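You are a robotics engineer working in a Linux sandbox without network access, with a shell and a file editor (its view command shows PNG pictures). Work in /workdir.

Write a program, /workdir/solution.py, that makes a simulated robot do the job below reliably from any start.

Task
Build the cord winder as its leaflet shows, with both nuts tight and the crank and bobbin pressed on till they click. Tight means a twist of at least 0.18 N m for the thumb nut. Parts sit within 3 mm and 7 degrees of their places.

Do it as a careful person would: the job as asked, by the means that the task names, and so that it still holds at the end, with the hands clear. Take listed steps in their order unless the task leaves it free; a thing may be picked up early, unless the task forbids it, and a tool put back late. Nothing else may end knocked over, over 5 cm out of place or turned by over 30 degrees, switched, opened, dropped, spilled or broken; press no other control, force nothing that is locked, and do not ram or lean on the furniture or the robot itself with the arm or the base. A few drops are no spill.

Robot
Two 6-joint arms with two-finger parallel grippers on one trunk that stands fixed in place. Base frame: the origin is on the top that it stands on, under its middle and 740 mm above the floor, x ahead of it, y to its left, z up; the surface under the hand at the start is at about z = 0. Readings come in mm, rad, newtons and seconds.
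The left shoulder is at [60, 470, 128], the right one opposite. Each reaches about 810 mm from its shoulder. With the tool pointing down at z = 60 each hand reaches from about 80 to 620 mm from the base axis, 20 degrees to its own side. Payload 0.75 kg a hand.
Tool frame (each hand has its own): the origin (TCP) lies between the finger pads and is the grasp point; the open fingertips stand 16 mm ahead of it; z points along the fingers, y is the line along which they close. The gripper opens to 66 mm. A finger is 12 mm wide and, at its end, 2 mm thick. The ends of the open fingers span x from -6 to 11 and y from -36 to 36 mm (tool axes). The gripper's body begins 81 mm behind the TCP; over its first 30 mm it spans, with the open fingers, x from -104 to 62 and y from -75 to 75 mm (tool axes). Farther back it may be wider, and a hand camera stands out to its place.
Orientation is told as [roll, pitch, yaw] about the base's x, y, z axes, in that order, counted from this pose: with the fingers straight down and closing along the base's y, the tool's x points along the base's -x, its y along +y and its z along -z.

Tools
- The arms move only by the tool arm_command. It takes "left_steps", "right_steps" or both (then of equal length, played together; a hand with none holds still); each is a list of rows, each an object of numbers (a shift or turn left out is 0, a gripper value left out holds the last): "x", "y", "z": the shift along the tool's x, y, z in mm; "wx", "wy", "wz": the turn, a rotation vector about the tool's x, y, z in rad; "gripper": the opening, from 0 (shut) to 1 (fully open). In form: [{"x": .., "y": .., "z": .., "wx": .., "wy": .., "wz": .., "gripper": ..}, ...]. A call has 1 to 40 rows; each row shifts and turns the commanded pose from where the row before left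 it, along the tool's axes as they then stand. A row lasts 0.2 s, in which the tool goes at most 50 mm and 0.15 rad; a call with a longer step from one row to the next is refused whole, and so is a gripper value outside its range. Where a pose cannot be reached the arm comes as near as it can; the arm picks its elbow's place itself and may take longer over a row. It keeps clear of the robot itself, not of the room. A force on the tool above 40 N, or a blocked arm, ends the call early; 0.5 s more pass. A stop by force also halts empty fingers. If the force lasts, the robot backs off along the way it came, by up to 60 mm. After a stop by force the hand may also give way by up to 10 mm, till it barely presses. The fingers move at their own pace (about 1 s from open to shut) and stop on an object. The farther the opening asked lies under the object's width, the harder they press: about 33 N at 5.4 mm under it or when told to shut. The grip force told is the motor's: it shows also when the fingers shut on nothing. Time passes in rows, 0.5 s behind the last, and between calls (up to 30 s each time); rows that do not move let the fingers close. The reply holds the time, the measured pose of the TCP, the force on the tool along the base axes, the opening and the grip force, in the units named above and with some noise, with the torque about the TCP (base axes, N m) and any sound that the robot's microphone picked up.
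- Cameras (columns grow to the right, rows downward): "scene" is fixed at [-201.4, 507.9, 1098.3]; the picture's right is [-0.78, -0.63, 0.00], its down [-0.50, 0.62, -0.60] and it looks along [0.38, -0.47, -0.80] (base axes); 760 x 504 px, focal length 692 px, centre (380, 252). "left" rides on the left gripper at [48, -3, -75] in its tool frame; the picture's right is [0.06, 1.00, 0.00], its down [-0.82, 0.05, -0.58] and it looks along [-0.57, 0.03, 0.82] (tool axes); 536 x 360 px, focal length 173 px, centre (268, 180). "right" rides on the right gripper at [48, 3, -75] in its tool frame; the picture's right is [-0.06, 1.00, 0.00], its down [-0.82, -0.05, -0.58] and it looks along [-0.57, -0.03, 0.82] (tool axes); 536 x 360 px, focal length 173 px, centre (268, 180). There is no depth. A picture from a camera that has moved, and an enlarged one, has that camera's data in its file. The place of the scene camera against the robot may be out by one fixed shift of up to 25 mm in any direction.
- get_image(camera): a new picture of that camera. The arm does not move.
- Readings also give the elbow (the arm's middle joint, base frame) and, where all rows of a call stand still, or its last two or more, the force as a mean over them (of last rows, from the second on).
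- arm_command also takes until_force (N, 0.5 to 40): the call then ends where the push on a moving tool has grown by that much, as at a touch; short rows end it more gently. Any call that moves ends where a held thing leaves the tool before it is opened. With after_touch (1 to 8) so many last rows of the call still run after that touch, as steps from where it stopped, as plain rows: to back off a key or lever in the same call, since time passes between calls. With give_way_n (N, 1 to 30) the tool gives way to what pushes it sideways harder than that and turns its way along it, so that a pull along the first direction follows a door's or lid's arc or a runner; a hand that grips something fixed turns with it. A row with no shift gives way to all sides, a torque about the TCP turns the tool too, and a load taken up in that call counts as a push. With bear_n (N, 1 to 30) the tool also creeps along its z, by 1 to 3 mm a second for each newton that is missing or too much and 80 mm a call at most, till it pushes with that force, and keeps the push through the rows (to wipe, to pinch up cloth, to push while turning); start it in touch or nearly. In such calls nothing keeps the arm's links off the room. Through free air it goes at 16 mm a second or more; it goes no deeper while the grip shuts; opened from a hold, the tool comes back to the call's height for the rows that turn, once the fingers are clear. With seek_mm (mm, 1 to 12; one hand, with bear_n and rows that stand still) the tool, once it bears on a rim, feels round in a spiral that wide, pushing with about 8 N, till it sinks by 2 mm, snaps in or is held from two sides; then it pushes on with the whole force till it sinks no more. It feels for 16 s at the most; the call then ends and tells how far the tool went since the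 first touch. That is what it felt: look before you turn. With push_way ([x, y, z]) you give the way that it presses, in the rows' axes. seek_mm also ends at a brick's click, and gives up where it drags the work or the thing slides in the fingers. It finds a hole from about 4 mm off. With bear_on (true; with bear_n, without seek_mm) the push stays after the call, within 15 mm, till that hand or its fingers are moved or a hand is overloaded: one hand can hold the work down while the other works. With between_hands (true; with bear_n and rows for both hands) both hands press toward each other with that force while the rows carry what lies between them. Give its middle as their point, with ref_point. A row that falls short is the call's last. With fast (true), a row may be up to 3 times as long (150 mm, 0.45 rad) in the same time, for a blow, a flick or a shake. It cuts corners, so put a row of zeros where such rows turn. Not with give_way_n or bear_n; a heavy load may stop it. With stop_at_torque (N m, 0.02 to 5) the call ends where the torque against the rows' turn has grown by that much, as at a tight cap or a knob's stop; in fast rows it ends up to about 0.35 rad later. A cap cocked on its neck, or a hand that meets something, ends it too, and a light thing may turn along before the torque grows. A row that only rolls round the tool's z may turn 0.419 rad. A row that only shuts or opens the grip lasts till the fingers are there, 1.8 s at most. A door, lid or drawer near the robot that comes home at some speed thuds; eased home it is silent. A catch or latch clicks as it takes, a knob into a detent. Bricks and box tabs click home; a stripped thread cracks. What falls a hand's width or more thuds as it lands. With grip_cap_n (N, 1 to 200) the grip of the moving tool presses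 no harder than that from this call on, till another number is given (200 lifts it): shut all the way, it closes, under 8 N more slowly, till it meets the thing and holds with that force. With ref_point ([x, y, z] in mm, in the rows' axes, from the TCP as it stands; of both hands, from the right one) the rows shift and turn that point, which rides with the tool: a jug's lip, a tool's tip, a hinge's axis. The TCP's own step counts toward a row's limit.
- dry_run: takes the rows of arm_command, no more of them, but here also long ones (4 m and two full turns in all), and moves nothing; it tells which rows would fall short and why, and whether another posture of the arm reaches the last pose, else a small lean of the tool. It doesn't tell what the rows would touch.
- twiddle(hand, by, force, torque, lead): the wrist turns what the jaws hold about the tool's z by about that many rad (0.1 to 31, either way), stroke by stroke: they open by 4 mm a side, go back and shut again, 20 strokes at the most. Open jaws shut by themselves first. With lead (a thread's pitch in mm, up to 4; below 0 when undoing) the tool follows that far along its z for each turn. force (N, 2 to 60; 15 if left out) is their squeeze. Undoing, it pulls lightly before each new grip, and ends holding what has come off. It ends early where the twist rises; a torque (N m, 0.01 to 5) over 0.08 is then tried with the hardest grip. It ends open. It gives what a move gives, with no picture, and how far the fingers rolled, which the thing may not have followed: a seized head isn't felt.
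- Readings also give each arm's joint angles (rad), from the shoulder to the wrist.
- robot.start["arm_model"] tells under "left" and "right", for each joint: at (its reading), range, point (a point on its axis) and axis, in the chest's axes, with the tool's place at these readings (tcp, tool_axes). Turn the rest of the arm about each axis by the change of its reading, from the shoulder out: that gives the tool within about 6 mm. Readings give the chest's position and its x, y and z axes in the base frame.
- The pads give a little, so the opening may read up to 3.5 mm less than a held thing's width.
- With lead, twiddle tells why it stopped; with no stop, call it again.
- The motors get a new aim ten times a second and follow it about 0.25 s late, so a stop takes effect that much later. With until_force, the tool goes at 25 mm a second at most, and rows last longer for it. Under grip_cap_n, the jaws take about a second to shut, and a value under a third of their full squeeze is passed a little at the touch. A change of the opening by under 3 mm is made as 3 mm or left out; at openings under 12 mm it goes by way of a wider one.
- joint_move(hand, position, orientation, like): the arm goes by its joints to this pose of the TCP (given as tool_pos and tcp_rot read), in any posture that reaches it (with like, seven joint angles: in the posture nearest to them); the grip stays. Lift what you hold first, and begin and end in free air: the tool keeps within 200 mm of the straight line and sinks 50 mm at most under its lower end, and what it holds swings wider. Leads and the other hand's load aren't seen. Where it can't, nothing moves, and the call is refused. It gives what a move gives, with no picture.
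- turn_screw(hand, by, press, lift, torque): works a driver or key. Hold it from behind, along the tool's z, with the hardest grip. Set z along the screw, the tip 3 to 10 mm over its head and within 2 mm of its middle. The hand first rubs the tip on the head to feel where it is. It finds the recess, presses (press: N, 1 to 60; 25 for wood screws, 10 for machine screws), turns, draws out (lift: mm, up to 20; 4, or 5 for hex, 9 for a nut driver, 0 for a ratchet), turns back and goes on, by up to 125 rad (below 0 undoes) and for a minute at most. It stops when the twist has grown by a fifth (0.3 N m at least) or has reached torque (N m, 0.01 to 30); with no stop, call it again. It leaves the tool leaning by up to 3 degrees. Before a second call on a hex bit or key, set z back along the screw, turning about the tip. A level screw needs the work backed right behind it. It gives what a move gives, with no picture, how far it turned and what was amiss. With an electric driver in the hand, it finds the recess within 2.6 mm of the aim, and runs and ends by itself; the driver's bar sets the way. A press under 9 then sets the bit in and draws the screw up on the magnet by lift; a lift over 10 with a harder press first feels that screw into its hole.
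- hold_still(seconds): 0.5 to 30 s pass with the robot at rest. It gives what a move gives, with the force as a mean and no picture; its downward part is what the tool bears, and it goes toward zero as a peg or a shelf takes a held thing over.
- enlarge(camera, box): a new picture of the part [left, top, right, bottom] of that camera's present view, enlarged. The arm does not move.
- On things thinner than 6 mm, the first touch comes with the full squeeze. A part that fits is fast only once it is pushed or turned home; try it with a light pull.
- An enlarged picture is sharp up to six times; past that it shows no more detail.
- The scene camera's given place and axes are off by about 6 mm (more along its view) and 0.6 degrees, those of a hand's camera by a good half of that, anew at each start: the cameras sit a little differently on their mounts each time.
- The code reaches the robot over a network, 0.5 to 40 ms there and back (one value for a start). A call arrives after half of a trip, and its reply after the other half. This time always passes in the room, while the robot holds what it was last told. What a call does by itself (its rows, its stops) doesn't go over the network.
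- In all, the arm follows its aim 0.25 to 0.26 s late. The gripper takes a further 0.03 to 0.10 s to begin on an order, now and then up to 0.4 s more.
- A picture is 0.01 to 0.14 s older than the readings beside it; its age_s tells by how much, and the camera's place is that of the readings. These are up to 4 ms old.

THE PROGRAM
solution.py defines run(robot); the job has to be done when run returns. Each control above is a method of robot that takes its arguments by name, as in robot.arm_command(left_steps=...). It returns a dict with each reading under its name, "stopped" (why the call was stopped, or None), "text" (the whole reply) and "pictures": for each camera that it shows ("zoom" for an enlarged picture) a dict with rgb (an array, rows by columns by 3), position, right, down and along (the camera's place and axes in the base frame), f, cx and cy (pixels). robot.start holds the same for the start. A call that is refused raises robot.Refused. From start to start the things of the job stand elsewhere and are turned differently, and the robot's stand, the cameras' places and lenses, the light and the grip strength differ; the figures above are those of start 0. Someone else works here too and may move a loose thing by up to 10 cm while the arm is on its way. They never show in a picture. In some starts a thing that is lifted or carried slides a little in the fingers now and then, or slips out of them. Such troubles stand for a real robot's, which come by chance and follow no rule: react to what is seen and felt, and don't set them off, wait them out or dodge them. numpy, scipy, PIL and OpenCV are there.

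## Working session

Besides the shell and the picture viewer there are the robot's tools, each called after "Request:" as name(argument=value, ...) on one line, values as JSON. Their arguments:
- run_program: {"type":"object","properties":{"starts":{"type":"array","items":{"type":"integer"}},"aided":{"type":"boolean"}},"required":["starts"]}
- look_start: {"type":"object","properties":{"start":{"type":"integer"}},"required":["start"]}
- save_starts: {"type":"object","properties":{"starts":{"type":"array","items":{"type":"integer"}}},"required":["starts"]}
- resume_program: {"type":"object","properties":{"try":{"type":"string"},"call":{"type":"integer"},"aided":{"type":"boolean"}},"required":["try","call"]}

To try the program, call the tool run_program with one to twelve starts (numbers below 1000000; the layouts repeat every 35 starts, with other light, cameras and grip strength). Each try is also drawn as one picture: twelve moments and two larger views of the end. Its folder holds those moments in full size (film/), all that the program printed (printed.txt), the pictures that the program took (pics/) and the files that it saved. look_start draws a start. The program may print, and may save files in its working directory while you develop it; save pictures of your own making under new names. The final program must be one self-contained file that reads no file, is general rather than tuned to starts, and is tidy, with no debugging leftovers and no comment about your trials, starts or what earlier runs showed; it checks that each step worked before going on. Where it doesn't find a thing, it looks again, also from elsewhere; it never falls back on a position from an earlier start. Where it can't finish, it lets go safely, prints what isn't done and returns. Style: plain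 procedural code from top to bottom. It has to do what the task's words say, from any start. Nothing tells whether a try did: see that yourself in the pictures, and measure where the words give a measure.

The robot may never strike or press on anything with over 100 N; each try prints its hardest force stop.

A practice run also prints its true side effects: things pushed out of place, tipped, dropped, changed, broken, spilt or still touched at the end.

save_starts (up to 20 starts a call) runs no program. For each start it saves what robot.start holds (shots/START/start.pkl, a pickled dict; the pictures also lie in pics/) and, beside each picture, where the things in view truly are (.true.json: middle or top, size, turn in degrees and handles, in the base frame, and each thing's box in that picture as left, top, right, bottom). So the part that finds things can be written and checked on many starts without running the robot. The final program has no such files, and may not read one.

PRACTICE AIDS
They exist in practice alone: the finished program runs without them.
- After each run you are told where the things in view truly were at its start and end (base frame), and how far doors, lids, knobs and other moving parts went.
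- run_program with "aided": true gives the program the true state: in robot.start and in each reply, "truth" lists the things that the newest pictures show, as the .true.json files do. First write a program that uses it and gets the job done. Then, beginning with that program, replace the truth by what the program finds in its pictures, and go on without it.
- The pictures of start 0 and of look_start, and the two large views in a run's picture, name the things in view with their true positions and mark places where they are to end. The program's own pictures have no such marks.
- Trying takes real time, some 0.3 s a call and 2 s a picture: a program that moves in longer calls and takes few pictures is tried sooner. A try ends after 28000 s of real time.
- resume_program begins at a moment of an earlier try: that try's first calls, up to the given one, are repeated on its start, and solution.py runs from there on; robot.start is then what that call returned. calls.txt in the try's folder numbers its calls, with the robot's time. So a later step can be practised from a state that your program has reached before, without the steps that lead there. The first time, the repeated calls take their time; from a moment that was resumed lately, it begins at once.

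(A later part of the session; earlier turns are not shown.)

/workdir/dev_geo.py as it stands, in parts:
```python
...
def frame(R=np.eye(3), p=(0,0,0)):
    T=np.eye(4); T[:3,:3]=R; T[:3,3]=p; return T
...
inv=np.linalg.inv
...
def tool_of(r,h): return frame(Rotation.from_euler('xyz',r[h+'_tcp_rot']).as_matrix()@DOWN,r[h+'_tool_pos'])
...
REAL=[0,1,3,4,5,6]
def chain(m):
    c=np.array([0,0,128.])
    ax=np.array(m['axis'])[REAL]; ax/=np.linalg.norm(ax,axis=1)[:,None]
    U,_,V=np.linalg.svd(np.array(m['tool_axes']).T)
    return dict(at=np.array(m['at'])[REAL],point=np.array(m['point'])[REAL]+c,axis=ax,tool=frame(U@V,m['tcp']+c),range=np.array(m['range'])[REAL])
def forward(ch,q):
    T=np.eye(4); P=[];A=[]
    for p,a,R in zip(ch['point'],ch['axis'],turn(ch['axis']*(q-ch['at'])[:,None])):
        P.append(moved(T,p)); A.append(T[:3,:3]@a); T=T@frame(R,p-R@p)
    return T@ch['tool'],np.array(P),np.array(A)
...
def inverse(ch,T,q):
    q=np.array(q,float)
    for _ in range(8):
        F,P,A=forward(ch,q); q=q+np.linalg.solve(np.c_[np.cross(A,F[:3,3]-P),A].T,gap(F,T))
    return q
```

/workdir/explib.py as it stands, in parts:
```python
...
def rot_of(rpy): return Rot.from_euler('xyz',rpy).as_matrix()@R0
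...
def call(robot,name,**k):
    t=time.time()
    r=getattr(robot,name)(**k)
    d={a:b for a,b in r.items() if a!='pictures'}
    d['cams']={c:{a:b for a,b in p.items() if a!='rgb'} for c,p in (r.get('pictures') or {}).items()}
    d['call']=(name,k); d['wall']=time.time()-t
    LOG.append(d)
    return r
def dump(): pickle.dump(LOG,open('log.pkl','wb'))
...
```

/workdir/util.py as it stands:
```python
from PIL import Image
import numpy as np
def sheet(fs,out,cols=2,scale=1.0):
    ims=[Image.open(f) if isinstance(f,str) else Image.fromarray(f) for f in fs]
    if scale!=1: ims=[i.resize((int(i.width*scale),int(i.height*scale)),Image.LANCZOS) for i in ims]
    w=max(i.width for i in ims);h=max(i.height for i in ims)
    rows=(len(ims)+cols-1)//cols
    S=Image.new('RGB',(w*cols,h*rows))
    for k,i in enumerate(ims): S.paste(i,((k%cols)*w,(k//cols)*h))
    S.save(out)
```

View /workdir/pics/j.png

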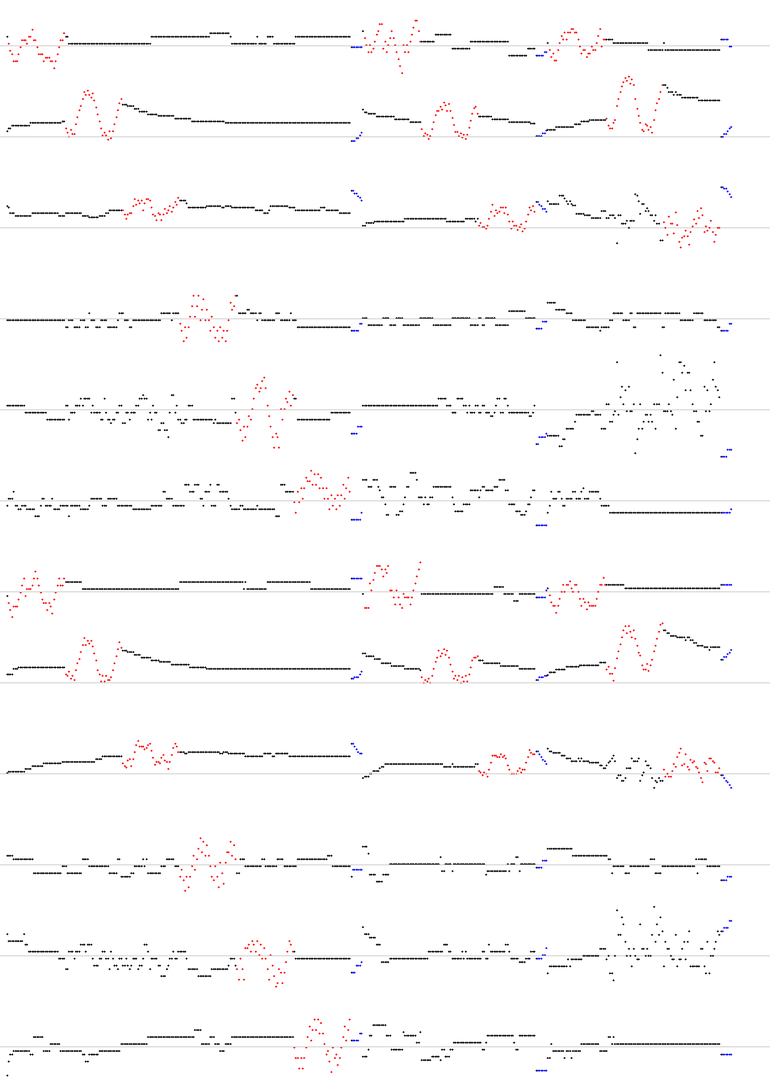

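```bash
cd /workdir && cat > t7.py <<'E'
from dev_geo import *
np.set_printoptions(precision=2,suppress=True,linewidth=220)
for s in (3,7):
    D=pickle.load(open('runs/007_start%d/j.pkl'%s,'rb'))
    ch=chain(pickle.load(open('shots/%d/start.pkl'%s,'rb'))['arm_model']['right'])
    if s==3: print({k:v for k,v in D[5][2].items() if 'left' not in k})
    q=np.array([d[1] for d in D]); m=np.array([inverse(ch,tool_of(d[2],'right'),np.array(d[2]['right_joint angles'])[REAL]) for d in D])
    tau=[]
    for d,qq in zip(D,m):
        F,P,A=forward(ch,qq); J=np.c_[np.cross(A,F[:3,3]-P)/1000,A]
        tau.append(J@np.r_[d[2].get('right_mean force',d[2]['right_contact_force']),d[2]['right_moment']])
    tau=np.array(tau)
    seg=[i for i,d in enumerate(D) if d[0]=='start']+[len(D)]
    for a,b in zip(seg,seg[1:]):
        for j in range(6):
            ii=[i for i in range(a,b) if D[i][0]==j]
            if not ii: continue
            e=(m[ii,j]-q[ii,j])*1000; c=np.polyfit(tau[ii,j],e,1)
            print(s,a,'j',j,'mrad/Nm %.1f  centre %.1f  resid %.2f  tau %.2f..%.2f'%(c[0],c[1],np.std(e-np.polyval(c,tau[ii,j])),tau[ii,j].min(),tau[ii,j].max()))
            if s==3 and a==0: print('     cmd',((q[ii,j]-q[ii[0],j])*1000).round().astype(int)); print('     pos',((m[ii,j]-q[ii[0],j])*1000).round(1)); print('     tau',tau[ii,j])
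E
python3 t7.py
```

```text
{'stopped': None, 'text': "t: 10.9\nleft_tool_pos: [300.4, 400.6, 235.5]\nleft_tcp_rot: [0.007, 0.016, 0.0]\nleft_contact_force: [3.9, -0.2, 1.7]\nleft_mean force: [3.88, -0.81, 1.4]\nleft_moment: [0.07, 0.15, -0.01]\nleft_opening: 65.9\nleft_grip_force: 0.1\nleft_joint angles: [0.283, -0.347, 0.0, 1.902, -0.002, 1.606, 0.281]\nleft_elbow: [15.8, 483.2, 430.0]\nright_tool_pos: [276.2, -100.7, 134.1]\nright_tcp_rot: [-0.009, 0.016, 0.508]\nright_contact_force: [-0.5, -2.4, 0.8]\nright_mean force: [-1.27, -3.01, 0.18]\nright_moment: [-0.16, 0.08, -0.02]\nright_opening: 65.9\nright_grip_force: 0.1\nright_joint angles: [1.04, 0.276, 0.0, 1.518, 0.0, 1.365, 0.532]\nright_elbow: [130.1, -349.9, 400.8]\nright joints allow a turn about the tool's z of: [2.443, -3.491]\nchest position: [0.0, 0.1, 128.0]\nchest axes: [[1.0, 0.0, 0.0], [0.0, 1.0, 0.0], [0.0, 0.0, 1.0]]", 't': 10.9, 'right_tool_pos': [276.2, -100.7, 134.1], 'right_tcp_rot': [-0.009, 0.016, 0.508], 'right_contact_force': [-0.5, -2.4, 0.8], 'right_mean force': [-1.27, -3.01, 0.18], 'right_moment': [-0.16, 0.08, -0.02], 'right_opening': 65.9, 'right_grip_force': 0.1, 'right_joint angles': [1.04, 0.276, 0.0, 1.518, 0.0, 1.365, 0.532], 'right_elbow': [130.1, -349.9, 400.8], "right joints allow a turn about the tool's z of": [2.443, -3.491], 'chest position': [0.0, 0.1, 128.0], 'chest axes': [[1.0, 0.0, 0.0], [0.0, 1.0, 0.0], [0.0, 0.0, 1.0]]}
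3 0 j 0 mrad/Nm 15.7  centre -0.5  resid 2.26  tau -0.20..0.24
     cmd [  0   2   4   6   8  10   8   6   4   2   0  -2  -4  -6  -8 -10 -12 -10  -8  -6  -4  -2   0   2   4   6   8  10   8   6   4   2   0  -2]
     pos [-0.1 -0.5  1.1  3.   4.6  6.5  6.9  6.9  6.8  4.3  1.6 -0.6 -0.6 -2.9 -3.  -7.5 -9.9 -9.9 -9.9 -7.4 -5.7 -5.7 -3.3 -0.2 -0.2  3.   4.4  4.6  4.8  4.8  4.7  4.8  2.1  1.8]
     tau [-0.04 -0.03 -0.04 -0.09 -0.2  -0.04  0.02  0.11  0.24  0.02 -0.03  0.14  0.06  0.17  0.11 -0.06  0.17 -0.11  0.03 -0.05 -0.09  0.11 -0.08 -0.11  0.04 -0.08  0.02 -0.17 -0.1  -0.08  0.05  0.    0.16 -0.02]
3 0 j 1 mrad/Nm 13.9  centre 12.1  resid 4.24  tau -1.24..1.58
     cmd [  0   5  10  15  20  25  20  15  10   5   0  -5 -10 -15 -20 -25 -30 -25 -20 -15 -10  -5   0   5  10  15  20  25  20  15  10   5   0  -5]
     pos [ 5.6  6.9  9.3 19.7 21.7 27.4 28.  28.2 28.  27.6 27.4 27.1 20.6 19.9  9.6  3.9  1.2  0.5  0.8  0.   0.2  0.3  1.2  8.5 10.5 13.8 22.7 23.8 23.5 23.6 23.5 23.3 23.4 21.8]
     tau [-0.33 -0.62 -1.18 -0.13 -0.44 -0.36  0.12  0.14  0.55  1.11  0.79  1.39  0.76  1.58  1.02  1.1   1.4   0.22  0.39  0.13 -0.58 -0.31 -1.07 -0.15 -0.84 -1.24 -0.26 -1.19 -0.25 -0.17  0.42  0.06  1.01  0.93]
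3 0 j 2 mrad/Nm 2.2  centre 14.6  resid 3.51  tau -2.99..1.76
     cmd [  0   5  10  15  20  25  20  15  10   5   0  -5 -10 -15 -20 -25 -30 -25 -20 -15 -10  -5   0   5  10  15  20  25  20  15  10   5   0  -5]
     pos [ 11.9  13.8  15.4  25.7  30.8  32.5  33.3  32.3  27.2  25.1  18.8  15.2   3.6   1.6   0.9  -2.1 -10.   -9.3 -10.4  -5.3  -4.    6.2   7.   10.3  17.4  26.5  30.3  37.1  36.2  25.1  24.   24.3  16.5  14.4]
     tau [-2.99 -2.62 -2.21 -2.86 -2.82 -1.34 -1.42 -0.75  1.33  1.13  1.27  1.4   0.91  0.31  1.32  0.03  1.42 -1.44 -0.06 -2.14 -2.08 -1.26 -2.04 -1.82 -2.36 -1.77 -1.66 -1.19  1.76  1.63  1.32  0.74  1.76 -0.11]
3 0 j 3 mrad/Nm 30.9  centre -0.2  resid 2.07  tau -0.18..0.19
     cmd [  0   3   6   9  12  15  12   9   6   3   0  -3  -6  -9 -12 -15 -18 -15 -12  -9  -6  -3   0   3   6   9  12  15  12   9   6   3   0  -3]
     pos [ -1.8  -0.    0.7   6.6   5.6  13.3  13.3  12.8  11.7   3.    3.    3.   -6.   -6.   -6.  -14.2 -14.2 -14.2 -14.2  -8.8  -8.8  -8.8  -1.8  -1.8   3.6   3.6   9.6   9.6   9.6   9.6   9.5   4.3   4.3   2.8]
     tau [-0.01 -0.07 -0.14 -0.09 -0.1  -0.06  0.19  0.09  0.12  0.11  0.12  0.14  0.04  0.14  0.08 -0.    0.06  0.06  0.02 -0.06 -0.04 -0.18 -0.1  -0.15 -0.08 -0.09 -0.05 -0.06 -0.07 -0.06 -0.02  0.06  0.16  0.09]
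3 0 j 4 mrad/Nm 7.9  centre -1.8  resid 3.59  tau -1.23..1.05
     cmd [  0   3   6   9  12  15  12   9   6   3   0  -3  -6  -9 -12 -15 -18 -15 -12  -9  -6  -3   0   3   6   9  12  15  12   9   6   3   0  -3]
     pos [ -2.8  -0.2   0.1   0.1   4.2   5.3   5.4   6.6   3.    3.    3.8   2.3   2.3  -4.9  -4.8  -8.   -7.9  -9.6 -11.7 -12.  -11.1 -11.3 -11.5  -4.2  -2.   -2.1  10.3  10.7  11.   11.5   8.8   6.3   1.9   1.4]
     tau [-0.54  0.39  0.19 -0.53 -0.29 -0.26 -0.3   0.44 -0.07 -0.22  0.75  0.75  0.81  0.35  0.22  0.59  1.05  0.67 -0.16 -0.96 -1.23 -0.64 -0.86 -0.27 -0.41 -0.9   0.56  0.04 -0.    0.76  0.24  0.7   0.24  1.  ]
3 0 j 5 mrad/Nm 10.9  centre 2.4  resid 3.04  tau -0.05..0.05
     cmd [  0   3   6   9  12  15  12   9   6   3   0  -3  -6  -9 -12 -15 -18 -15 -12  -9  -6  -3   0   3   6   9  12  15  12   9   6   3   0  -3]
     pos [  0.7  -1.4   8.2   8.2  15.2  15.2  15.2  15.4  11.2   7.1   7.3   1.9   1.9  -5.5  -5.5 -11.4 -11.4 -11.4 -11.7  -4.9  -4.9  -4.8   1.3   1.3   7.7   7.7  12.5  12.5  12.5  12.5   7.6   7.6   7.6  -2. ]
     tau [ 0.02 -0.    0.    0.02  0.03  0.03  0.   -0.03 -0.01  0.   -0.01  0.02  0.02  0.03  0.05  0.    0.   -0.02  0.01  0.03  0.02 -0.01 -0.04  0.01 -0.01  0.01  0.    0.02 -0.05  0.03 -0.01 -0.    0.01 -0.  ]
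3 212 j 0 mrad/Nm 6.6  centre 1.2  resid 2.99  tau -0.20..0.19
3 212 j 1 mrad/Nm 19.3  centre 7.2  resid 2.90  tau -0.66..0.86
3 212 j 2 mrad/Nm 3.5  centre 7.9  resid 2.96  tau -2.17..1.87
3 322 j 0 mrad/Nm 14.3  centre 0.3  resid 2.18  tau -0.20..0.22
3 322 j 1 mrad/Nm 0.6  centre 20.8  resid 13.61  tau -1.49..2.19
3 322 j 2 mrad/Nm -1.1  centre -1.0  resid 6.25  tau -4.21..2.68
7 0 j 0 mrad/Nm 19.1  centre -1.1  resid 2.36  tau -0.19..0.21
7 0 j 1 mrad/Nm 14.0  centre 13.7  resid 4.05  tau -1.02..1.47
7 0 j 2 mrad/Nm 2.7  centre 14.3  resid 3.24  tau -3.21..2.17
7 0 j 3 mrad/Nm 42.0  centre 0.6  resid 2.97  tau -0.14..0.13
7 0 j 4 mrad/Nm 6.6  centre -2.1  resid 3.21  tau -0.77..0.93
7 0 j 5 mrad/Nm 77.1  centre 0.8  resid 3.62  tau -0.06..0.05
7 212 j 0 mrad/Nm 22.2  centre 1.8  resid 3.81  tau -0.24..0.23
7 212 j 1 mrad/Nm 17.1  centre 8.1  resid 2.79  tau -0.73..0.97
7 212 j 2 mrad/Nm 3.1  centre 6.9  resid 2.07  tau -2.47..2.06
7 322 j 0 mrad/Nm 12.8  centre -1.3  resid 1.96  tau -0.28..0.35
7 322 j 1 mrad/Nm 1.5  centre 22.2  resid 11.86  tau -1.93..2.43
7 322 j 2 mrad/Nm 0.7  centre 6.4  resid 5.64  tau -4.67..3.33
```

```bash
cd /workdir && ls runs/004_start0 runs/005_start4 && cat t3.py | head -60 && python3 -c "
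import json
for t in json.load(open('shots/0/pics/000_scene.true.json')) if False else []: print(t)
" ; ls shots/0 shots/0/pics; python3 - <<'E'
import json,glob
d=json.load(open(glob.glob('/workdir/shots/0/pics/*scene*.true.json')[0]))
print(type(d)); 
for t in (d if isinstance(d,list) else d.get('things',d)): print(t)
E
```

```text
runs/004_start0:
base0.pkl
base0.png
base1.pkl
base1.png
bush0.pkl
bush0.png
calls.txt
cordspool0.pkl
cordspool0.png
cordspool1.pkl
cordspool1.png
cover0.pkl
cover0.png
crank0.pkl
crank0.png
crank1.pkl
crank1.png
crank2.pkl
crank2.png
crank3.pkl
crank3.png
emptybobbin0.pkl
emptybobbin0.png
emptybobbin1.pkl
emptybobbin1.png
film
film.png
guide0.pkl
guide0.png
guide1.pkl
guide1.png
largegear0.pkl
largegear0.png
largegear1.pkl
largegear1.png
largegear2.pkl
largegear2.png
largegear3.pkl
largegear3.png
leaf0.pkl
leaf0.png
log.pkl
mediumgear0.pkl
mediumgear0.png
mediumgear1.pkl
mediumgear1.png
mediumgear2.pkl
mediumgear2.png
mediumgear3.pkl
mediumgear3.png
pics
pillar0.pkl
pillar0.png
printed.txt
scene6.pkl
scene6.png
smallgear0.pkl
smallgear0.png
smallgear1.pkl
smallgear1.png
smallgear2.pkl
smallgear2.png
smallgear3.pkl
smallgear3.png
solution.py
thumbnut0.pkl
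thumbnut0.png
thumbnut1.pkl
thumbnut1.png

runs/005_start4:
base0.pkl
base0.png
base1.pkl
base1.png
base2.pkl
base2.png
base3.pkl
base3.png
base5.pkl
base5.png
base6.pkl
base6.png
base7.pkl
base7.png
calls.txt
film
film.png
log.pkl
pics
printed.txt
solution.py
from t2 import *
p=pickle.load(open('boardp.pkl','rb')); poses=pickle.load(open('boardposes.pkl','rb'))
for k in 'almsbpg': p[k+'z']+=66-64.71
p['H']+=1.29; p['z0']=1.29
p.update(ax=-118,bx=72,px=110,gx=110,py=34,gy=-38,ay=0,by=0,ly=0,my=0,sy=0,pz=66)
fix={k:0 for k in 'ax bx px gx py gy ay by ly my sy pz'.split()}
obs=[];P={}
DD={run:pickle.load(open('runs/%s/cal.pkl'%run,'rb')) for run in ('006_start4','006_start9')}
for (run,i),T in poses.items():
    d=DD[run][i]
    if d['tag']=='rand':
        obs.append(dict(group=(run,i),cam=cam_of(d['views'][0]),tiles=d['views'][1:],others=fingers_at(tool_of(d['reading'],d['hand']),66,5))); P[run,i]=T@flat(0,0,-1.29)
sol=[solid(*b) for b in B(p)]
for i in (0,1,2,3,5,6,7):
    v=pickle.load(open('runs/005_start4/base%d.pkl'%i,'rb')); v['rgb']=np.array(Image.open('runs/005_start4/base%d.png'%i))
    cam=cam_of(v); M=frame(np.array([[-0.0596,0.9982,-0.0002],[-0.8166,-0.0489,-0.5751],[-0.5741,-0.0341,0.8181]]).T,(48,3,-75)); F=fingers_at(cam@inv(M),66,5)
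    sm=dict(rgb=cv2.resize(v['rgb'],None,fx=1/6,fy=1/6,interpolation=cv2.INTER_AREA),f=v['f']/6,cx=v['cx']/6,cy=v['cy']/6)
    T,sc=slide(sol,flat(283,-52,0,np.radians(-93)),cam,sm,F,'wood',25,3)
    T,inf=fit(sol[:1],T,cam,[sm],F,[20,20,20,.1,.1,.1],(12,8,5,3),2)
    T,inf=fit(sol,T,cam,[v],F,[20,20,20,.1,.1,.1],(24,16,10,6,4),1)
    print(i,inf['wt'].mean().round(2),end=' ')
    if inf['wt'].mean()>0.6: obs.append(dict(group=i,cam=cam,tiles=[v],others=F)); P[i]=T
p,ps=refine(B,p,fix,obs,P,[20,20,20,.1,.1,.1],(5,3,3,2))
pickle.dump(p,open('boardp2.pkl','wb'))
sol=[solid(*b) for b in B(p)]
out={}
for run,D in DD.items():
    last=None
    for i,d in enumerate(D):
        cam=cam_of(d['views'][0]); F=fingers_at(tool_of(d['reading'],d['hand']),66,5)
        best=None
        for T0 in ([poses[run,i]@flat(0,0,-1.29)] if (run,i) in poses else [])+([last] if last is not None else []):
            T,inf=fit(sol,T0,cam,d['views'][1:],F,[20,20,20,.1,.1,.1],(10,6,4,2),1)
            if best is None or inf['wt'].mean()>best[1]: best=(T,inf['wt'].mean())
        last=best[0]
        if best[1]>0.72: out[run,i]=dict(T=best[0],cam=cam,hand=d['hand'],tag=d['tag'],reading=d['reading'],after=d['after'])
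        for v in d['views']: v.pop('soft',None)
print(len(out)); pickle.dump(out,open('calposes.pkl','wb'))
shots/0:
pics
start.pkl

shots/0/pics:
000_left.json
000_left.png
000_left.true.json
000_right.json
000_right.png
000_right.true.json
000_scene.json
000_scene.png
000_scene.true.json
<class 'dict'>
{'name': 'winder base', 'centre': [280.0, -74.0, 33.0], 'size': [280.0, 124.0, 66.0], 'yaw': 93.0, 'tilt': 0, 'foot_top_z': [0.0, 66.0], 'box': [318, 207, 444, 338]}
{'name': 'white bush', 'centre': [134.0, 32.0, 4.0], 'size': [18.0, 18.0, 8.0], 'yaw': -100.0, 'tilt': 0, 'foot_top_z': [0.0, 8.0], 'box': [398, 345, 409, 356]}
{'name': 'white bush', 'centre': [150.0, -107.0, 4.0], 'size': [18.0, 18.0, 8.0], 'yaw': 159.0, 'tilt': 0, 'foot_top_z': [0.0, 8.0], 'box': [437, 290, 447, 300]}
{'name': 'white bush', 'centre': [335.0, -364.0, 4.0], 'size': [18.0, 18.0, 8.0], 'yaw': -30.0, 'tilt': 0, 'foot_top_z': [0.0, 8.0], 'box': [439, 167, 447, 175]}
{'name': 'large gear', 'centre': [198.0, 198.0, 27.0], 'size': [77.0, 77.0, 53.0], 'yaw': -130.0, 'tilt': 0, 'foot_top_z': [0.0, 53.0], 'box': [291, 375, 337, 419]}
{'name': 'medium gear', 'centre': [342.0, 271.0, 9.0], 'size': [47.0, 47.0, 17.0], 'yaw': 164.0, 'tilt': 0, 'foot_top_z': [0.0, 17.0], 'box': [210, 365, 238, 392]}
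{'name': 'small gear', 'centre': [332.0, 191.0, 28.0], 'size': [35.0, 34.0, 55.0], 'yaw': 51.0, 'tilt': 0, 'foot_top_z': [0.0, 55.0]}
{'name': 'black pillar', 'centre': [446.0, -364.0, 13.0], 'size': [16.0, 16.0, 26.0], 'yaw': -141.0, 'tilt': 0, 'foot_top_z': [0.0, 26.0], 'box': [398, 139, 406, 152]}
{'name': 'black pillar', 'centre': [201.0, -243.0, 13.0], 'size': [16.0, 16.0, 26.0], 'yaw': -113.0, 'tilt': 0, 'foot_top_z': [0.0, 26.0], 'box': [457, 227, 466, 241]}
{'name': 'gear cover', 'centre': [425.0, -172.0, 15.0], 'size': [218.0, 40.0, 6.0], 'yaw': -93.0, 'tilt': 0, 'foot_top_z': [12.0, 18.0], 'box': [342, 168, 395, 220]}
{'name': 'cord spool', 'centre': [199.0, -341.0, 25.0], 'size': [42.0, 42.0, 50.0], 'yaw': -92.0, 'tilt': 0, 'foot_top_z': [0.0, 50.0], 'box': [479, 185, 503, 217]}
{'name': 'cord guide', 'centre': [96.0, 53.0, 28.0], 'size': [18.0, 18.0, 56.0], 'yaw': -73.0, 'tilt': 0, 'foot_top_z': [0.0, 56.0], 'box': [408, 356, 420, 376]}
{'name': 'thumb nut', 'centre': [300.0, -289.0, 7.0], 'size': [26.0, 26.0, 13.0], 'yaw': 122.0, 'tilt': 0, 'foot_top_z': [0.0, 13.0], 'box': [429, 192, 441, 204]}
{'name': 'thumb nut', 'centre': [387.0, -358.0, 7.0], 'size': [26.0, 26.0, 13.0], 'yaw': 58.0, 'tilt': 0, 'foot_top_z': [0.0, 13.0], 'box': [416, 155, 428, 166]}
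{'name': 'crank', 'centre': [459.0, 212.0, 10.0], 'size': [58.0, 22.0, 36.0], 'yaw': 66.0, 'tilt': 89, 'foot_top_z': [-4.0, 24.0], 'box': [186, 311, 221, 333]}
{'name': 'empty bobbin', 'centre': [111.0, -230.0, 15.0], 'size': [38.0, 38.0, 30.0], 'yaw': -95.0, 'tilt': 0, 'foot_top_z': [0.0, 30.0], 'box': [486, 248, 507, 273]}
```

```bash
cd /workdir && python3 - <<'E'
from PIL import Image
import numpy as np
from util import sheet
L=[]
for n in 'bush0 pillar0 thumbnut0 thumbnut1 largegear1 mediumgear1 smallgear1 emptybobbin0 cordspool0 guide0 crank0 crank2'.split():
    im=Image.open('runs/004_start0/%s.png'%n); print(n,im.size,end='; '); im.thumbnail((400,330)); L.append(np.array(im))
sheet(L,'pics/a.png',4)
E
cat t2.py | head -30; python3 -c "
import pickle;print({k:round(v,2) for k,v in pickle.load(open('/workdir/boardp2.pkl','rb')).items()})"; sed -n 1,200p runs/004_start0/solution.py | tail -45
```

```text
bush0 (1072, 720); pillar0 (1072, 720); thumbnut0 (1072, 720); thumbnut1 (1072, 720); largegear1 (1072, 720); mediumgear1 (1072, 720); smallgear1 (1072, 720); emptybobbin0 (1072, 720); cordspool0 (1072, 720); guide0 (1072, 720); crank0 (1072, 720); crank2 (1072, 720); from dev_ref import *
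import sys
def B(p,arg=None):
    out=[(block(-p['L'],p['L'],-p['W'],p['W'],p['z0'],p['H'],p['R']),'wood')]
    for k,r in (('a','rs'),('l','r'),('m','r'),('s','r'),('b','rs'),('p','rp'),('g','rg')):
        out.append((lathe([(p[r],p['H']),(p[r],p[k+'z']-p['cz']),(p[r]-p['cr'],p[k+'z'])],p[k+'x'],p[k+'y'],24),'steel'+k))
    return out
p0=dict(L=140,W=62,H=16,z0=0,R=2,r=3,rs=3,rp=4,rg=3.5,cz=1.5,cr=1,ax=-118,ay=0,az=60,lx=-63,ly=0,lz=39,mx=-5.4,my=0,mz=52,sx=31.2,sy=0,sz=39,bx=72,by=0,bz=60,px=110,py=34,pz=66,gx=110,gy=-38,gz=38)
if __name__=='__main__':
    import cv2
    # hand-clicked start values from two mosaics
    cl={0:dict(g=(221,177),b=(347,321),s=(506,316),m=(624,315),l=(814,310),a=(1035,308),p=(241,446)),7:dict(g=(177,968-648),s=(501,1023-648),m=(612,1056-648),l=(782,1016-648),a=(944,1066-648))}
    ft={0:dict(g=(258,187),b=(398,315),s=(517,311),l=(800,307),a=(962,304),p=(311,417)),7:dict(g=(179,897-648),p=(302,1005-648),b=(373,961-648),s=(498,959-648),m=(608,957-648),l=(778,955-648),a=(932,951-648))}
    co={0:[((140,-62),(145,99)),((-140,-62),(1076,73)),((140,62),(254,488))],7:[((-140,-62),(1144,828-648))]}
    V={i:pickle.load(open('runs/005_start4/base%d.pkl'%i,'rb')) for i in (0,7)}
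    B0=flat(283,-52,0,np.radians(-93)); K='almsbpg'
    def res(x):
        z=dict(zip(K,x[12:19])); z['b']=z['a']; r=[x[19]-16,(x[17]-66)*5]
        for n,i in enumerate((0,7)):
            M=inv(cam_of(V[i]))@B0@twist(x[6*n:6*n+6])
            P=[[p0[k+'x'],p0[k+'y'],z[k]] for k in cl[i]]+[[p0[k+'x'],p0[k+'y'],x[19]] for k in ft[i]]+[[*c[0],x[19]] for c in co[i]]
            U=list(cl[i].values())+list(ft[i].values())+[c[1] for c in co[i]]
            r+=list((pix(V[i],moved(M,P))*0.6-U).ravel())
        return np.array(r)
    s=least_squares(res,np.r_[np.zeros(12),[p0[k+'z'] for k in K],16]); print(dict(zip(K,s.x[12:19].round(1))),s.x[19],np.abs(s.fun).mean())
    for k,v in zip(K,s.x[12:19]): p0[k+'z']=v
    p0['bz']=p0['az']; p0['H']=s.x[19]
    sol=[solid(*b) for b in B(p0)]
    obs=[];poses={}
    for run,bp in (('006_start4',(283,-52,0,np.radians(-93))),('006_start9',(288,-139,0,np.radians(-85)))):
{'L': np.float64(139.79), 'W': np.float64(61.86), 'H': np.float64(19.95), 'z0': np.float64(2.26), 'R': np.float64(2.71), 'r': np.float64(2.92), 'rs': np.float64(2.95), 'rp': np.float64(4.04), 'rg': np.float64(3.0), 'cz': np.float64(2.68), 'cr': np.float64(0.74), 'ax': -118, 'ay': 0, 'az': np.float64(62.98), 'lx': np.float64(-62.98), 'ly': 0, 'lz': np.float64(42.85), 'mx': np.float64(-5.38), 'my': 0, 'mz': np.float64(54.97), 'sx': np.float64(31.23), 'sy': 0, 'sz': np.float64(42.97), 'bx': 72, 'by': 0, 'bz': np.float64(63.18), 'px': 110, 'py': 34, 'pz': 66, 'gx': 110, 'gy': -38, 'gz': np.float64(39.87)}
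            if first is None: first=dict(p)
            else:
                e=(p['cx']+i*W-first['cx'],p['cy']+j*H-first['cy'],p['f']-first['f'])
                if max(map(abs,e))>0.2: print('tile off',e)
            out[j*H:(j+1)*H,i*W:(i+1)*W]=p['rgb']
    first['rgb']=out
    if name:
        Image.fromarray(out).save(name+'.png'); pickle.dump({k:v for k,v in first.items() if k!='rgb'},open(name+'.pkl','wb'))
    return first
def run(robot):
    T={}
    for t in robot.start['truth']: T.setdefault(t['name'],[]).append(t)
    def view(h,P,yaw,pitch,dist,name,half=(89,60)):
        # aim the tool z at P with the TCP dist before it; the target lies on the camera's axis roughly
        R=Rot.from_euler('z',yaw).as_matrix()@Rot.from_euler('y',pitch).as_matrix()@R0
        cam=np.array([48,0,-75.]); al=np.array([-0.57+0.2,0,0.82+0.1]); al/=np.linalg.norm(al)
        p=np.array(P,float)-R@(cam+al*dist)
        try:
            r=call(robot,'joint_move',hand=h,position=[float(x) for x in p],orientation=[float(x) for x in rpy_of(R)])
        except robot.Refused as e:
            print(name,'refused',e); return
        r=call(robot,'get_image',camera=h)
        pic=r['pictures'][h]
        u=proj(pic,P)
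        print(name,np.round(p),u,r['stopped'],[t for t in r.get('truth',[]) if np.linalg.norm(np.array(t['centre'])-P)<5])
        mosaic(robot,h,[u[0]-half[0],u[1]-half[1],u[0]+half[0],u[1]+half[1]],6,name)
    call(robot,'joint_move',hand='left',position=[300,400,240],orientation=[0,0,0])
    mosaic(robot,'scene',[140,20,520,440],6,'scene6')
    c=lambda n,i=0: T[n][i]['centre']
    for n,d in (('crank',150),('small gear',170),('large gear',170),('medium gear',150)):
        for k,(yaw,pitch) in enumerate(((-0.6,0.25),(-0.6,-0.35),(0.9,-0.3),(-2.0,-0.3))):
            view('left',c(n),yaw,pitch,d,n.replace(' ','')+str(k))
    view('left',c('cord guide'),-1.5,0.2,170,'guide0')
    view('left',c('cord guide'),-1.5,-0.3,170,'guide1')
    call(robot,'joint_move',hand='left',position=[300,400,240],orientation=[0,0,0])
    for n,d in (('thumb nut',140),('empty bobbin',160),('cord spool',180)):
        for k,(yaw,pitch) in enumerate(((0.8,0.25),(0.8,-0.35))):
            view('right',c(n),yaw,pitch,d,n.replace(' ','')+str(k))
    view('right',c('white bush',1),1.0,-0.2,140,'bush0')
    view('right',c('black pillar',1),1.0,-0.2,150,'pillar0')
    view('right',c('gear cover'),0.0,0.4,220,'cover0',(133,60))
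    view('right',c('winder base'),0.0,0.3,240,'base0',(178,90))
    view('right',c('winder base'),0.0,-0.3,240,'base1',(178,90))
    view('right',[570,-100,100],0.0,-0.5,260,'leaf0',(178,120))
    dump()
```

View /workdir/pics/a.png

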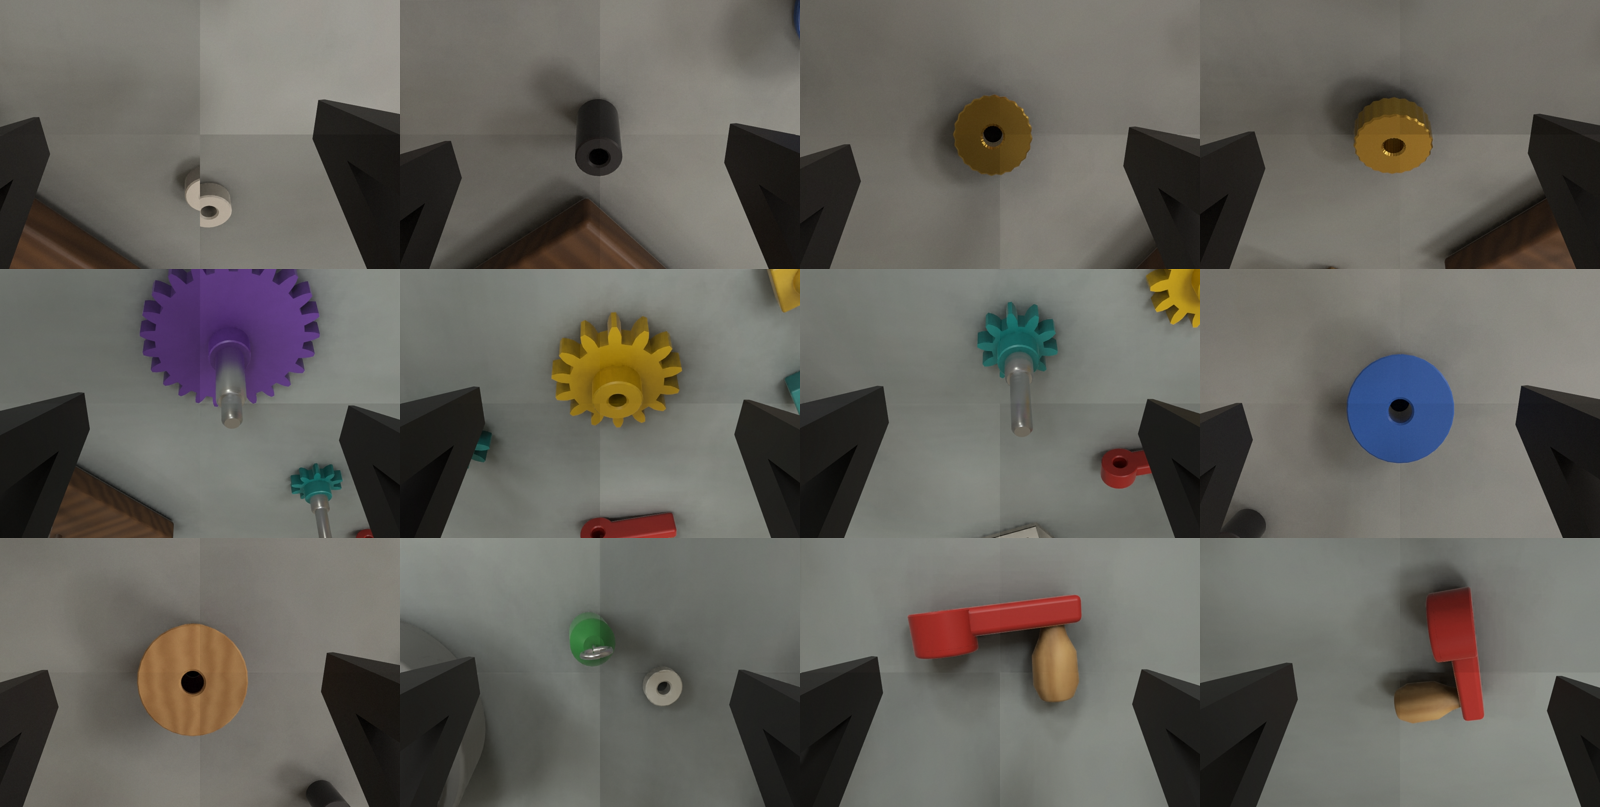

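```bash
cd /workdir && python3 - <<'E'
import pickle,numpy as np
d={}
for s in range(20):
    st=pickle.load(open('shots/%d/start.pkl'%s,'rb')); d[s]=st['left_tool_pos']+st['right_tool_pos']
open('dev_which.py','w').write('STARTS=%r\ndef which(robot):\n    v=np.array(robot.start["left_tool_pos"]+robot.start["right_tool_pos"]); return min(STARTS,key=lambda s:np.abs(v-STARTS[s]).sum())\n'%d)
A=np.array(list(d.values())); print(A.min(0),A.max(0)); print(st['arm_model']['right']['range'])
E
cat > exp.py <<'E'
def run(robot):
    h='right'; s=which(robot)
    ch=chain(robot.start['arm_model'][h])
    call(robot,'joint_move',hand='left',position=[300,400,240],orientation=[0,0,0])
    out=[]; rng=np.random.default_rng(s)
    P=([280,-100,120],[330,-380,110],[260,-10,110])[s%3]
    r=call(robot,'joint_move',hand=h,position=P,orientation=[0,0,0.5])
    T=frame(rot_of([0,0,0.5]),P); q0=inverse(ch,T,np.array(r[h+'_joint angles'])[REAL])
    def go(qs):
        nonlocal T
        rows=[]
        for q in qs:
            N=forward(ch,q)[0]; E=inv(T)@N; T=N
            rows.append(dict(zip(('x','y','z','wx','wy','wz'),map(float,np.r_[E[:3,3],Rotation.from_matrix(E[:3,:3]).as_rotvec()]))))
        return call(robot,'arm_command',right_steps=rows,fast=True)
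    A=np.array([10,20,-12,12,12,10])*1e-3
    V=[(0,1,4),(1.5,1,10),(3,1,10),(1.5,2,12),(2.5,2,16),(2,3,18)] if s<3 else [(2,1,6),(2,1,20),(4,1,20),(1.2,2,8),(1.5,2,24),(1.2,4,24)]
    for v in V:
        k,half,n=v
        for t in range(6):
            d=rng.choice([-1,1],6)*np.array([.02,.04,.04,.03,.03,.03]); d[1]=d[1]*0.8
            qs=[q0+d,q0+d,q0+d,q0+d/2,q0]+[q0+A*k*(1-i/n)*(-1)**(i//half) for i in range(n)]+[q0,q0]
            t0=time.time(); r=go(qs)
            out.append((v,d,q0,{a:b for a,b in r.items() if a!='pictures'},time.time()-t0))
    pickle.dump(out,open('d.pkl','wb'))
E
cat dev_geo.py dev_which.py explib.py exp.py > solution.py
```

```text
[ 287.9   -4.1  203.   257.6 -453.6  241.6] [ 397.2  470.8  286.9  383.7 -199.7  345.4]
[[-3.05433, 3.05433], [-1.81514, 1.22173], [0.0, 0.0], [0.03491, 3.10669], [-3.05433, 3.05433], [-1.8326, 2.19911], [-3.05433, 3.05433]]
```

Request:
run_program(starts=[0,1,2,3,4,5])

```text
start 0: the program ran to its end; ended at 157 s after 38 calls; force stops 0; side effects: none; picture: runs/008_start0/film.png
truly, at the start (base frame, mm): winder base middle [280.0, -74.0, 33.0], turned 93.0 degrees; white bush middle [134.0, 32.0, 4.0], turned -100.0 degrees; white bush middle [150.0, -107.0, 4.0], turned 159.0 degrees; white bush middle [335.0, -364.0, 4.0], turned -30.0 degrees; large gear middle [198.0, 198.0, 27.0], turned -130.0 degrees; medium gear middle [342.0, 271.0, 9.0], turned 164.0 degrees; small gear middle [332.0, 191.0, 28.0], turned 51.0 degrees; black pillar middle [446.0, -364.0, 13.0], turned -141.0 degrees; black pillar middle [201.0, -243.0, 13.0], turned -113.0 degrees; gear cover middle [425.0, -172.0, 15.0], turned -93.0 degrees; cord spool middle [199.0, -341.0, 25.0], turned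 -92.0 degrees; cord guide middle [96.0, 53.0, 28.0], turned -73.0 degrees; thumb nut middle [300.0, -289.0, 7.0], turned 122.0 degrees; thumb nut middle [387.0, -358.0, 7.0], turned 58.0 degrees; crank middle [459.0, 212.0, 10.0], turned 66.0 degrees; empty bobbin middle [111.0, -230.0, 15.0], turned -95.0 degrees
truly, at the end (base frame, mm): winder base middle [280.0, -74.0, 33.0], turned 93.0 degrees; white bush middle [134.0, 32.0, 4.0], turned -100.0 degrees; white bush middle [150.0, -107.0, 4.0], turned 159.0 degrees; white bush middle [335.0, -364.0, 4.0], turned -30.0 degrees; large gear middle [198.0, 198.0, 27.0], turned -130.0 degrees; medium gear middle [342.0, 271.0, 9.0], turned 164.0 degrees; small gear middle [332.0, 191.0, 28.0], turned 51.0 degrees; black pillar middle [446.0, -364.0, 13.0], turned -141.0 degrees; black pillar middle [201.0, -243.0, 13.0], turned -113.0 degrees; gear cover middle [425.0, -172.0, 15.0], turned -93.0 degrees; cord spool middle [199.0, -341.0, 25.0], turned -92.0 degrees; cord guide middle [96.0, 53.0, 28.0], turned -73.0 degrees; thumb nut middle [300.0, -289.0, 7.0], turned 122.0 degrees; thumb nut middle [387.0, -358.0, 7.0], turned 58.0 degrees; crank middle [459.0, 212.0, 10.0], turned 66.0 degrees; empty bobbin middle [111.0, -230.0, 15.0], turned -95.0 degrees

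start 1: the program ran to its end; ended at 156 s after 38 calls; force stops 0; side effects: none; picture: runs/008_start1/film.png
truly, at the start (base frame, mm): winder base middle [278.0, -64.0, 33.0], turned -91.0 degrees; white bush middle [325.0, -339.0, 4.0], turned 144.0 degrees; white bush middle [146.0, -36.0, 4.0], turned -32.0 degrees; white bush middle [465.0, -349.0, 4.0], turned -167.0 degrees; large gear middle [93.0, 212.0, 27.0], turned 128.0 degrees; medium gear middle [241.0, 259.0, 9.0], turned -44.0 degrees; small gear middle [98.0, 82.0, 28.0], turned 174.0 degrees; black pillar middle [118.0, -212.0, 13.0], turned -91.0 degrees; black pillar middle [182.0, 13.0, 13.0], turned -135.0 degrees; gear cover middle [411.0, -46.0, 15.0], turned -98.0 degrees; cord spool middle [144.0, -132.0, 25.0], turned -59.0 degrees; cord guide middle [288.0, 122.0, 28.0], turned 149.0 degrees; thumb nut middle [214.0, -311.0, 7.0], turned -128.0 degrees; thumb nut middle [405.0, -194.0, 7.0], turned -55.0 degrees; crank middle [372.0, 197.0, 10.0], turned 121.0 degrees; empty bobbin middle [276.0, -258.0, 15.0], turned -8.0 degrees
truly, at the end (base frame, mm): winder base middle [278.0, -64.0, 33.0], turned -91.0 degrees; white bush middle [325.0, -339.0, 4.0], turned 144.0 degrees; white bush middle [146.0, -36.0, 4.0], turned -32.0 degrees; white bush middle [465.0, -349.0, 4.0], turned -167.0 degrees; large gear middle [93.0, 212.0, 27.0], turned 128.0 degrees; medium gear middle [241.0, 259.0, 9.0], turned -44.0 degrees; small gear middle [98.0, 82.0, 28.0], turned 174.0 degrees; black pillar middle [118.0, -212.0, 13.0], turned -91.0 degrees; black pillar middle [182.0, 13.0, 13.0], turned -135.0 degrees; gear cover middle [411.0, -46.0, 15.0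], turned -98.0 degrees; cord spool middle [144.0, -132.0, 25.0], turned -59.0 degrees; cord guide middle [288.0, 122.0, 28.0], turned 149.0 degrees; thumb nut middle [214.0, -311.0, 7.0], turned -128.0 degrees; thumb nut middle [405.0, -194.0, 7.0], turned -55.0 degrees; crank middle [372.0, 197.0, 10.0], turned 121.0 degrees; empty bobbin middle [276.0, -258.0, 15.0], turned -8.0 degrees

start 2: the program ran to its end; ended at 158 s after 38 calls; force stops 0; side effects: none; picture: runs/008_start2/film.png
truly, at the start (base frame, mm): winder base middle [284.0, -79.0, 33.0], turned 86.0 degrees; white bush middle [64.0, -330.0, 4.0], turned -68.0 degrees; white bush middle [69.0, -129.0, 4.0], turned 162.0 degrees; white bush middle [394.0, -274.0, 4.0], turned -113.0 degrees; large gear middle [255.0, 254.0, 27.0], turned -5.0 degrees; medium gear middle [323.0, 117.0, 9.0], turned -89.0 degrees; small gear middle [448.0, 153.0, 28.0], turned 24.0 degrees; black pillar middle [90.0, -292.0, 13.0], turned -150.0 degrees; black pillar middle [329.0, -438.0, 13.0], turned -58.0 degrees; gear cover middle [409.0, -79.0, 15.0], turned -87.0 degrees; cord spool middle [255.0, -264.0, 25.0], turned 95.0 degrees; cord guide middle [264.0, 166.0, 28.0], turned -69.0 degrees; thumb nut middle [178.0, -108.0, 7.0], turned -108.0 degrees; thumb nut middle [156.0, -334.0, 7.0], turned -126.0 degrees; crank middle [203.0, 134.0, 10.0], turned -20.0 degrees; empty bobbin middle [372.0, -364.0, 15.0], turned 176.0 degrees
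truly, at the end (base frame, mm): winder base middle [284.0, -79.0, 33.0], turned 86.0 degrees; white bush middle [64.0, -330.0, 4.0], turned -68.0 degrees; white bush middle [69.0, -129.0, 4.0], turned 162.0 degrees; white bush middle [394.0, -274.0, 4.0], turned -113.0 degrees; large gear middle [255.0, 254.0, 27.0], turned -5.0 degrees; medium gear middle [323.0, 117.0, 9.0], turned -89.0 degrees; small gear middle [448.0, 153.0, 28.0], turned 24.0 degrees; black pillar middle [90.0, -292.0, 13.0], turned -150.0 degrees; black pillar middle [329.0, -438.0, 13.0], turned -58.0 degrees; gear cover middle [409.0, -79.0, 15.0], turned -87.0 degrees; cord spool middle [255.0, -264.0, 25.0], turned 95.0 degrees; cord guide middle [264.0, 166.0, 28.0], turned -69.0 degrees; thumb nut middle [178.0, -108.0, 7.0], turned -108.0 degrees; crank middle [203.0, 134.0, 10.0], turned -20.0 degrees; empty bobbin middle [372.0, -364.0, 15.0], turned 176.0 degrees; cover rest middle [409.0, -82.0, 6.0], turned -87.0 degrees

start 3: the program ran to its end; ended at 195 s after 38 calls; force stops 0; side effects: none; picture: runs/008_start3/film.png
truly, at the start (base frame, mm): winder base middle [332.0, -133.0, 33.0], turned -86.0 degrees; white bush middle [184.0, -142.0, 4.0], turned -87.0 degrees; white bush middle [184.0, -384.0, 4.0], turned 97.0 degrees; white bush middle [140.0, -98.0, 4.0], turned -83.0 degrees; large gear middle [140.0, 166.0, 27.0], turned -26.0 degrees; medium gear middle [273.0, 207.0, 9.0], turned -27.0 degrees; small gear middle [162.0, -31.0, 28.0], turned -75.0 degrees; black pillar middle [225.0, -319.0, 13.0], turned 12.0 degrees; black pillar middle [299.0, -344.0, 13.0], turned 164.0 degrees; gear cover middle [460.0, -109.0, 15.0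], turned -86.0 degrees; cord spool middle [359.0, -321.0, 25.0], turned -91.0 degrees; cord guide middle [218.0, -66.0, 28.0], turned 147.0 degrees; thumb nut middle [519.0, -361.0, 7.0], turned -52.0 degrees; thumb nut middle [449.0, -420.0, 7.0], turned -97.0 degrees; crank middle [341.0, 130.0, 10.0], turned 148.0 degrees; empty bobbin middle [253.0, -405.0, 15.0], turned -15.0 degrees
truly, at the end (base frame, mm): winder base middle [332.0, -133.0, 33.0], turned -86.0 degrees; white bush middle [184.0, -142.0, 4.0], turned -87.0 degrees; white bush middle [184.0, -384.0, 4.0], turned 97.0 degrees; white bush middle [140.0, -98.0, 4.0], turned -83.0 degrees; large gear middle [140.0, 166.0, 27.0], turned -26.0 degrees; medium gear middle [273.0, 207.0, 9.0], turned -27.0 degrees; small gear middle [162.0, -31.0, 28.0], turned -75.0 degrees; black pillar middle [225.0, -319.0, 13.0], turned 12.0 degrees; black pillar middle [299.0, -344.0, 13.0], turned 164.0 degrees; gear cover middle [460.0, -109.0, 15.0], turned -86.0 degrees; cord spool middle [359.0, -321.0, 25.0], turned -91.0 degrees; cord guide middle [218.0, -66.0, 28.0], turned 147.0 degrees; thumb nut middle [519.0, -361.0, 7.0], turned -52.0 degrees; crank middle [341.0, 130.0, 10.0], turned 148.0 degrees; empty bobbin middle [253.0, -405.0, 15.0], turned -15.0 degrees; cover rest middle [460.0, -112.0, 6.0], turned -86.0 degrees

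start 4: the program ran to its end; ended at 196 s after 38 calls; force stops 0; side effects: none; picture: runs/008_start4/film.png
truly, at the start (base frame, mm): winder base middle [283.0, -52.0, 33.0], turned -93.0 degrees; white bush middle [257.0, -227.0, 4.0], turned -64.0 degrees; white bush middle [303.0, -284.0, 4.0], turned 52.0 degrees; white bush middle [174.0, -231.0, 4.0], turned 2.0 degrees; large gear middle [136.0, 140.0, 27.0], turned 147.0 degrees; medium gear middle [159.0, 15.0, 9.0], turned -102.0 degrees; small gear middle [303.0, 171.0, 28.0], turned 155.0 degrees; black pillar middle [236.0, -357.0, 13.0], turned -103.0 degrees; black pillar middle [210.0, -257.0, 13.0], turned -42.0 degrees; gear cover middle [445.0, -98.0, 15.0], turned -86.0 degrees; cord spool middle [469.0, -328.0, 25.0], turned -1.0 degrees; cord guide middle [444.0, 59.0, 28.0], turned -93.0 degrees; thumb nut middle [172.0, -190.0, 7.0], turned -114.0 degrees; thumb nut middle [403.0, -268.0, 7.0], turned -4.0 degrees; crank middle [375.0, 184.0, 10.0], turned 82.0 degrees; empty bobbin middle [66.0, -306.0, 15.0], turned -34.0 degrees
truly, at the end (base frame, mm): winder base middle [283.0, -52.0, 33.0], turned -93.0 degrees; white bush middle [257.0, -227.0, 4.0], turned -64.0 degrees; white bush middle [303.0, -284.0, 4.0], turned 52.0 degrees; white bush middle [174.0, -231.0, 4.0], turned 2.0 degrees; large gear middle [136.0, 140.0, 27.0], turned 147.0 degrees; medium gear middle [159.0, 15.0, 9.0], turned -102.0 degrees; small gear middle [303.0, 171.0, 28.0], turned 155.0 degrees; black pillar middle [236.0, -357.0, 13.0], turned -103.0 degrees; black pillar middle [210.0, -257.0, 13.0], turned -42.0 degrees; gear cover middle [445.0, -98.0, 15.0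], turned -86.0 degrees; cord spool middle [469.0, -328.0, 25.0], turned -1.0 degrees; cord guide middle [444.0, 59.0, 28.0], turned -93.0 degrees; thumb nut middle [172.0, -190.0, 7.0], turned -114.0 degrees; thumb nut middle [403.0, -268.0, 7.0], turned -4.0 degrees; crank middle [375.0, 184.0, 10.0], turned 82.0 degrees; empty bobbin middle [66.0, -306.0, 15.0], turned -34.0 degrees

start 5: the program ran to its end; ended at 195 s after 38 calls; force stops 0; side effects: none; picture: runs/008_start5/film.png
truly, at the start (base frame, mm): winder base middle [341.0, -52.0, 33.0], turned -89.0 degrees; white bush middle [522.0, -429.0, 4.0], turned -178.0 degrees; white bush middle [125.0, -229.0, 4.0], turned 34.0 degrees; white bush middle [455.0, -295.0, 4.0], turned -169.0 degrees; large gear middle [191.0, 114.0, 27.0], turned 138.0 degrees; medium gear middle [532.0, 216.0, 9.0], turned 30.0 degrees; small gear middle [308.0, 222.0, 28.0], turned -43.0 degrees; black pillar middle [238.0, -311.0, 13.0], turned 4.0 degrees; black pillar middle [426.0, -367.0, 13.0], turned -146.0 degrees; gear cover middle [452.0, -27.0, 15.0], turned -90.0 degrees; cord spool middle [298.0, -274.0, 25.0], turned -94.0 degrees; cord guide middle [161.0, -68.0, 28.0], turned -166.0 degrees; thumb nut middle [144.0, -278.0, 7.0], turned 31.0 degrees; thumb nut middle [218.0, -65.0, 7.0], turned 149.0 degrees; crank middle [409.0, 234.0, 10.0], turned 68.0 degrees; empty bobbin middle [378.0, -264.0, 15.0], turned -50.0 degrees
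truly, at the end (base frame, mm): winder base middle [341.0, -52.0, 33.0], turned -89.0 degrees; white bush middle [125.0, -229.0, 4.0], turned 34.0 degrees; large gear middle [191.0, 114.0, 27.0], turned 138.0 degrees; medium gear middle [532.0, 216.0, 9.0], turned 30.0 degrees; small gear middle [308.0, 222.0, 28.0], turned -43.0 degrees; black pillar middle [238.0, -311.0, 13.0], turned 4.0 degrees; black pillar middle [426.0, -367.0, 13.0], turned -146.0 degrees; gear cover middle [452.0, -27.0, 15.0], turned -90.0 degrees; cord spool middle [298.0, -274.0, 25.0], turned -94.0 degrees; cord guide middle [161.0, -68.0, 28.0], turned -166.0 degrees; thumb nut middle [144.0, -278.0, 7.0], turned 31.0 degrees; thumb nut middle [218.0, -65.0, 7.0], turned 149.0 degrees; crank middle [409.0, 234.0, 10.0], turned 68.0 degrees; empty bobbin middle [378.0, -264.0, 15.0], turned -50.0 degrees; cover rest middle [452.0, -30.0, 6.0], turned -90.0 degrees; pink peg bar middle [286.0, 378.0, 13.0], turned -87.0 degrees
```

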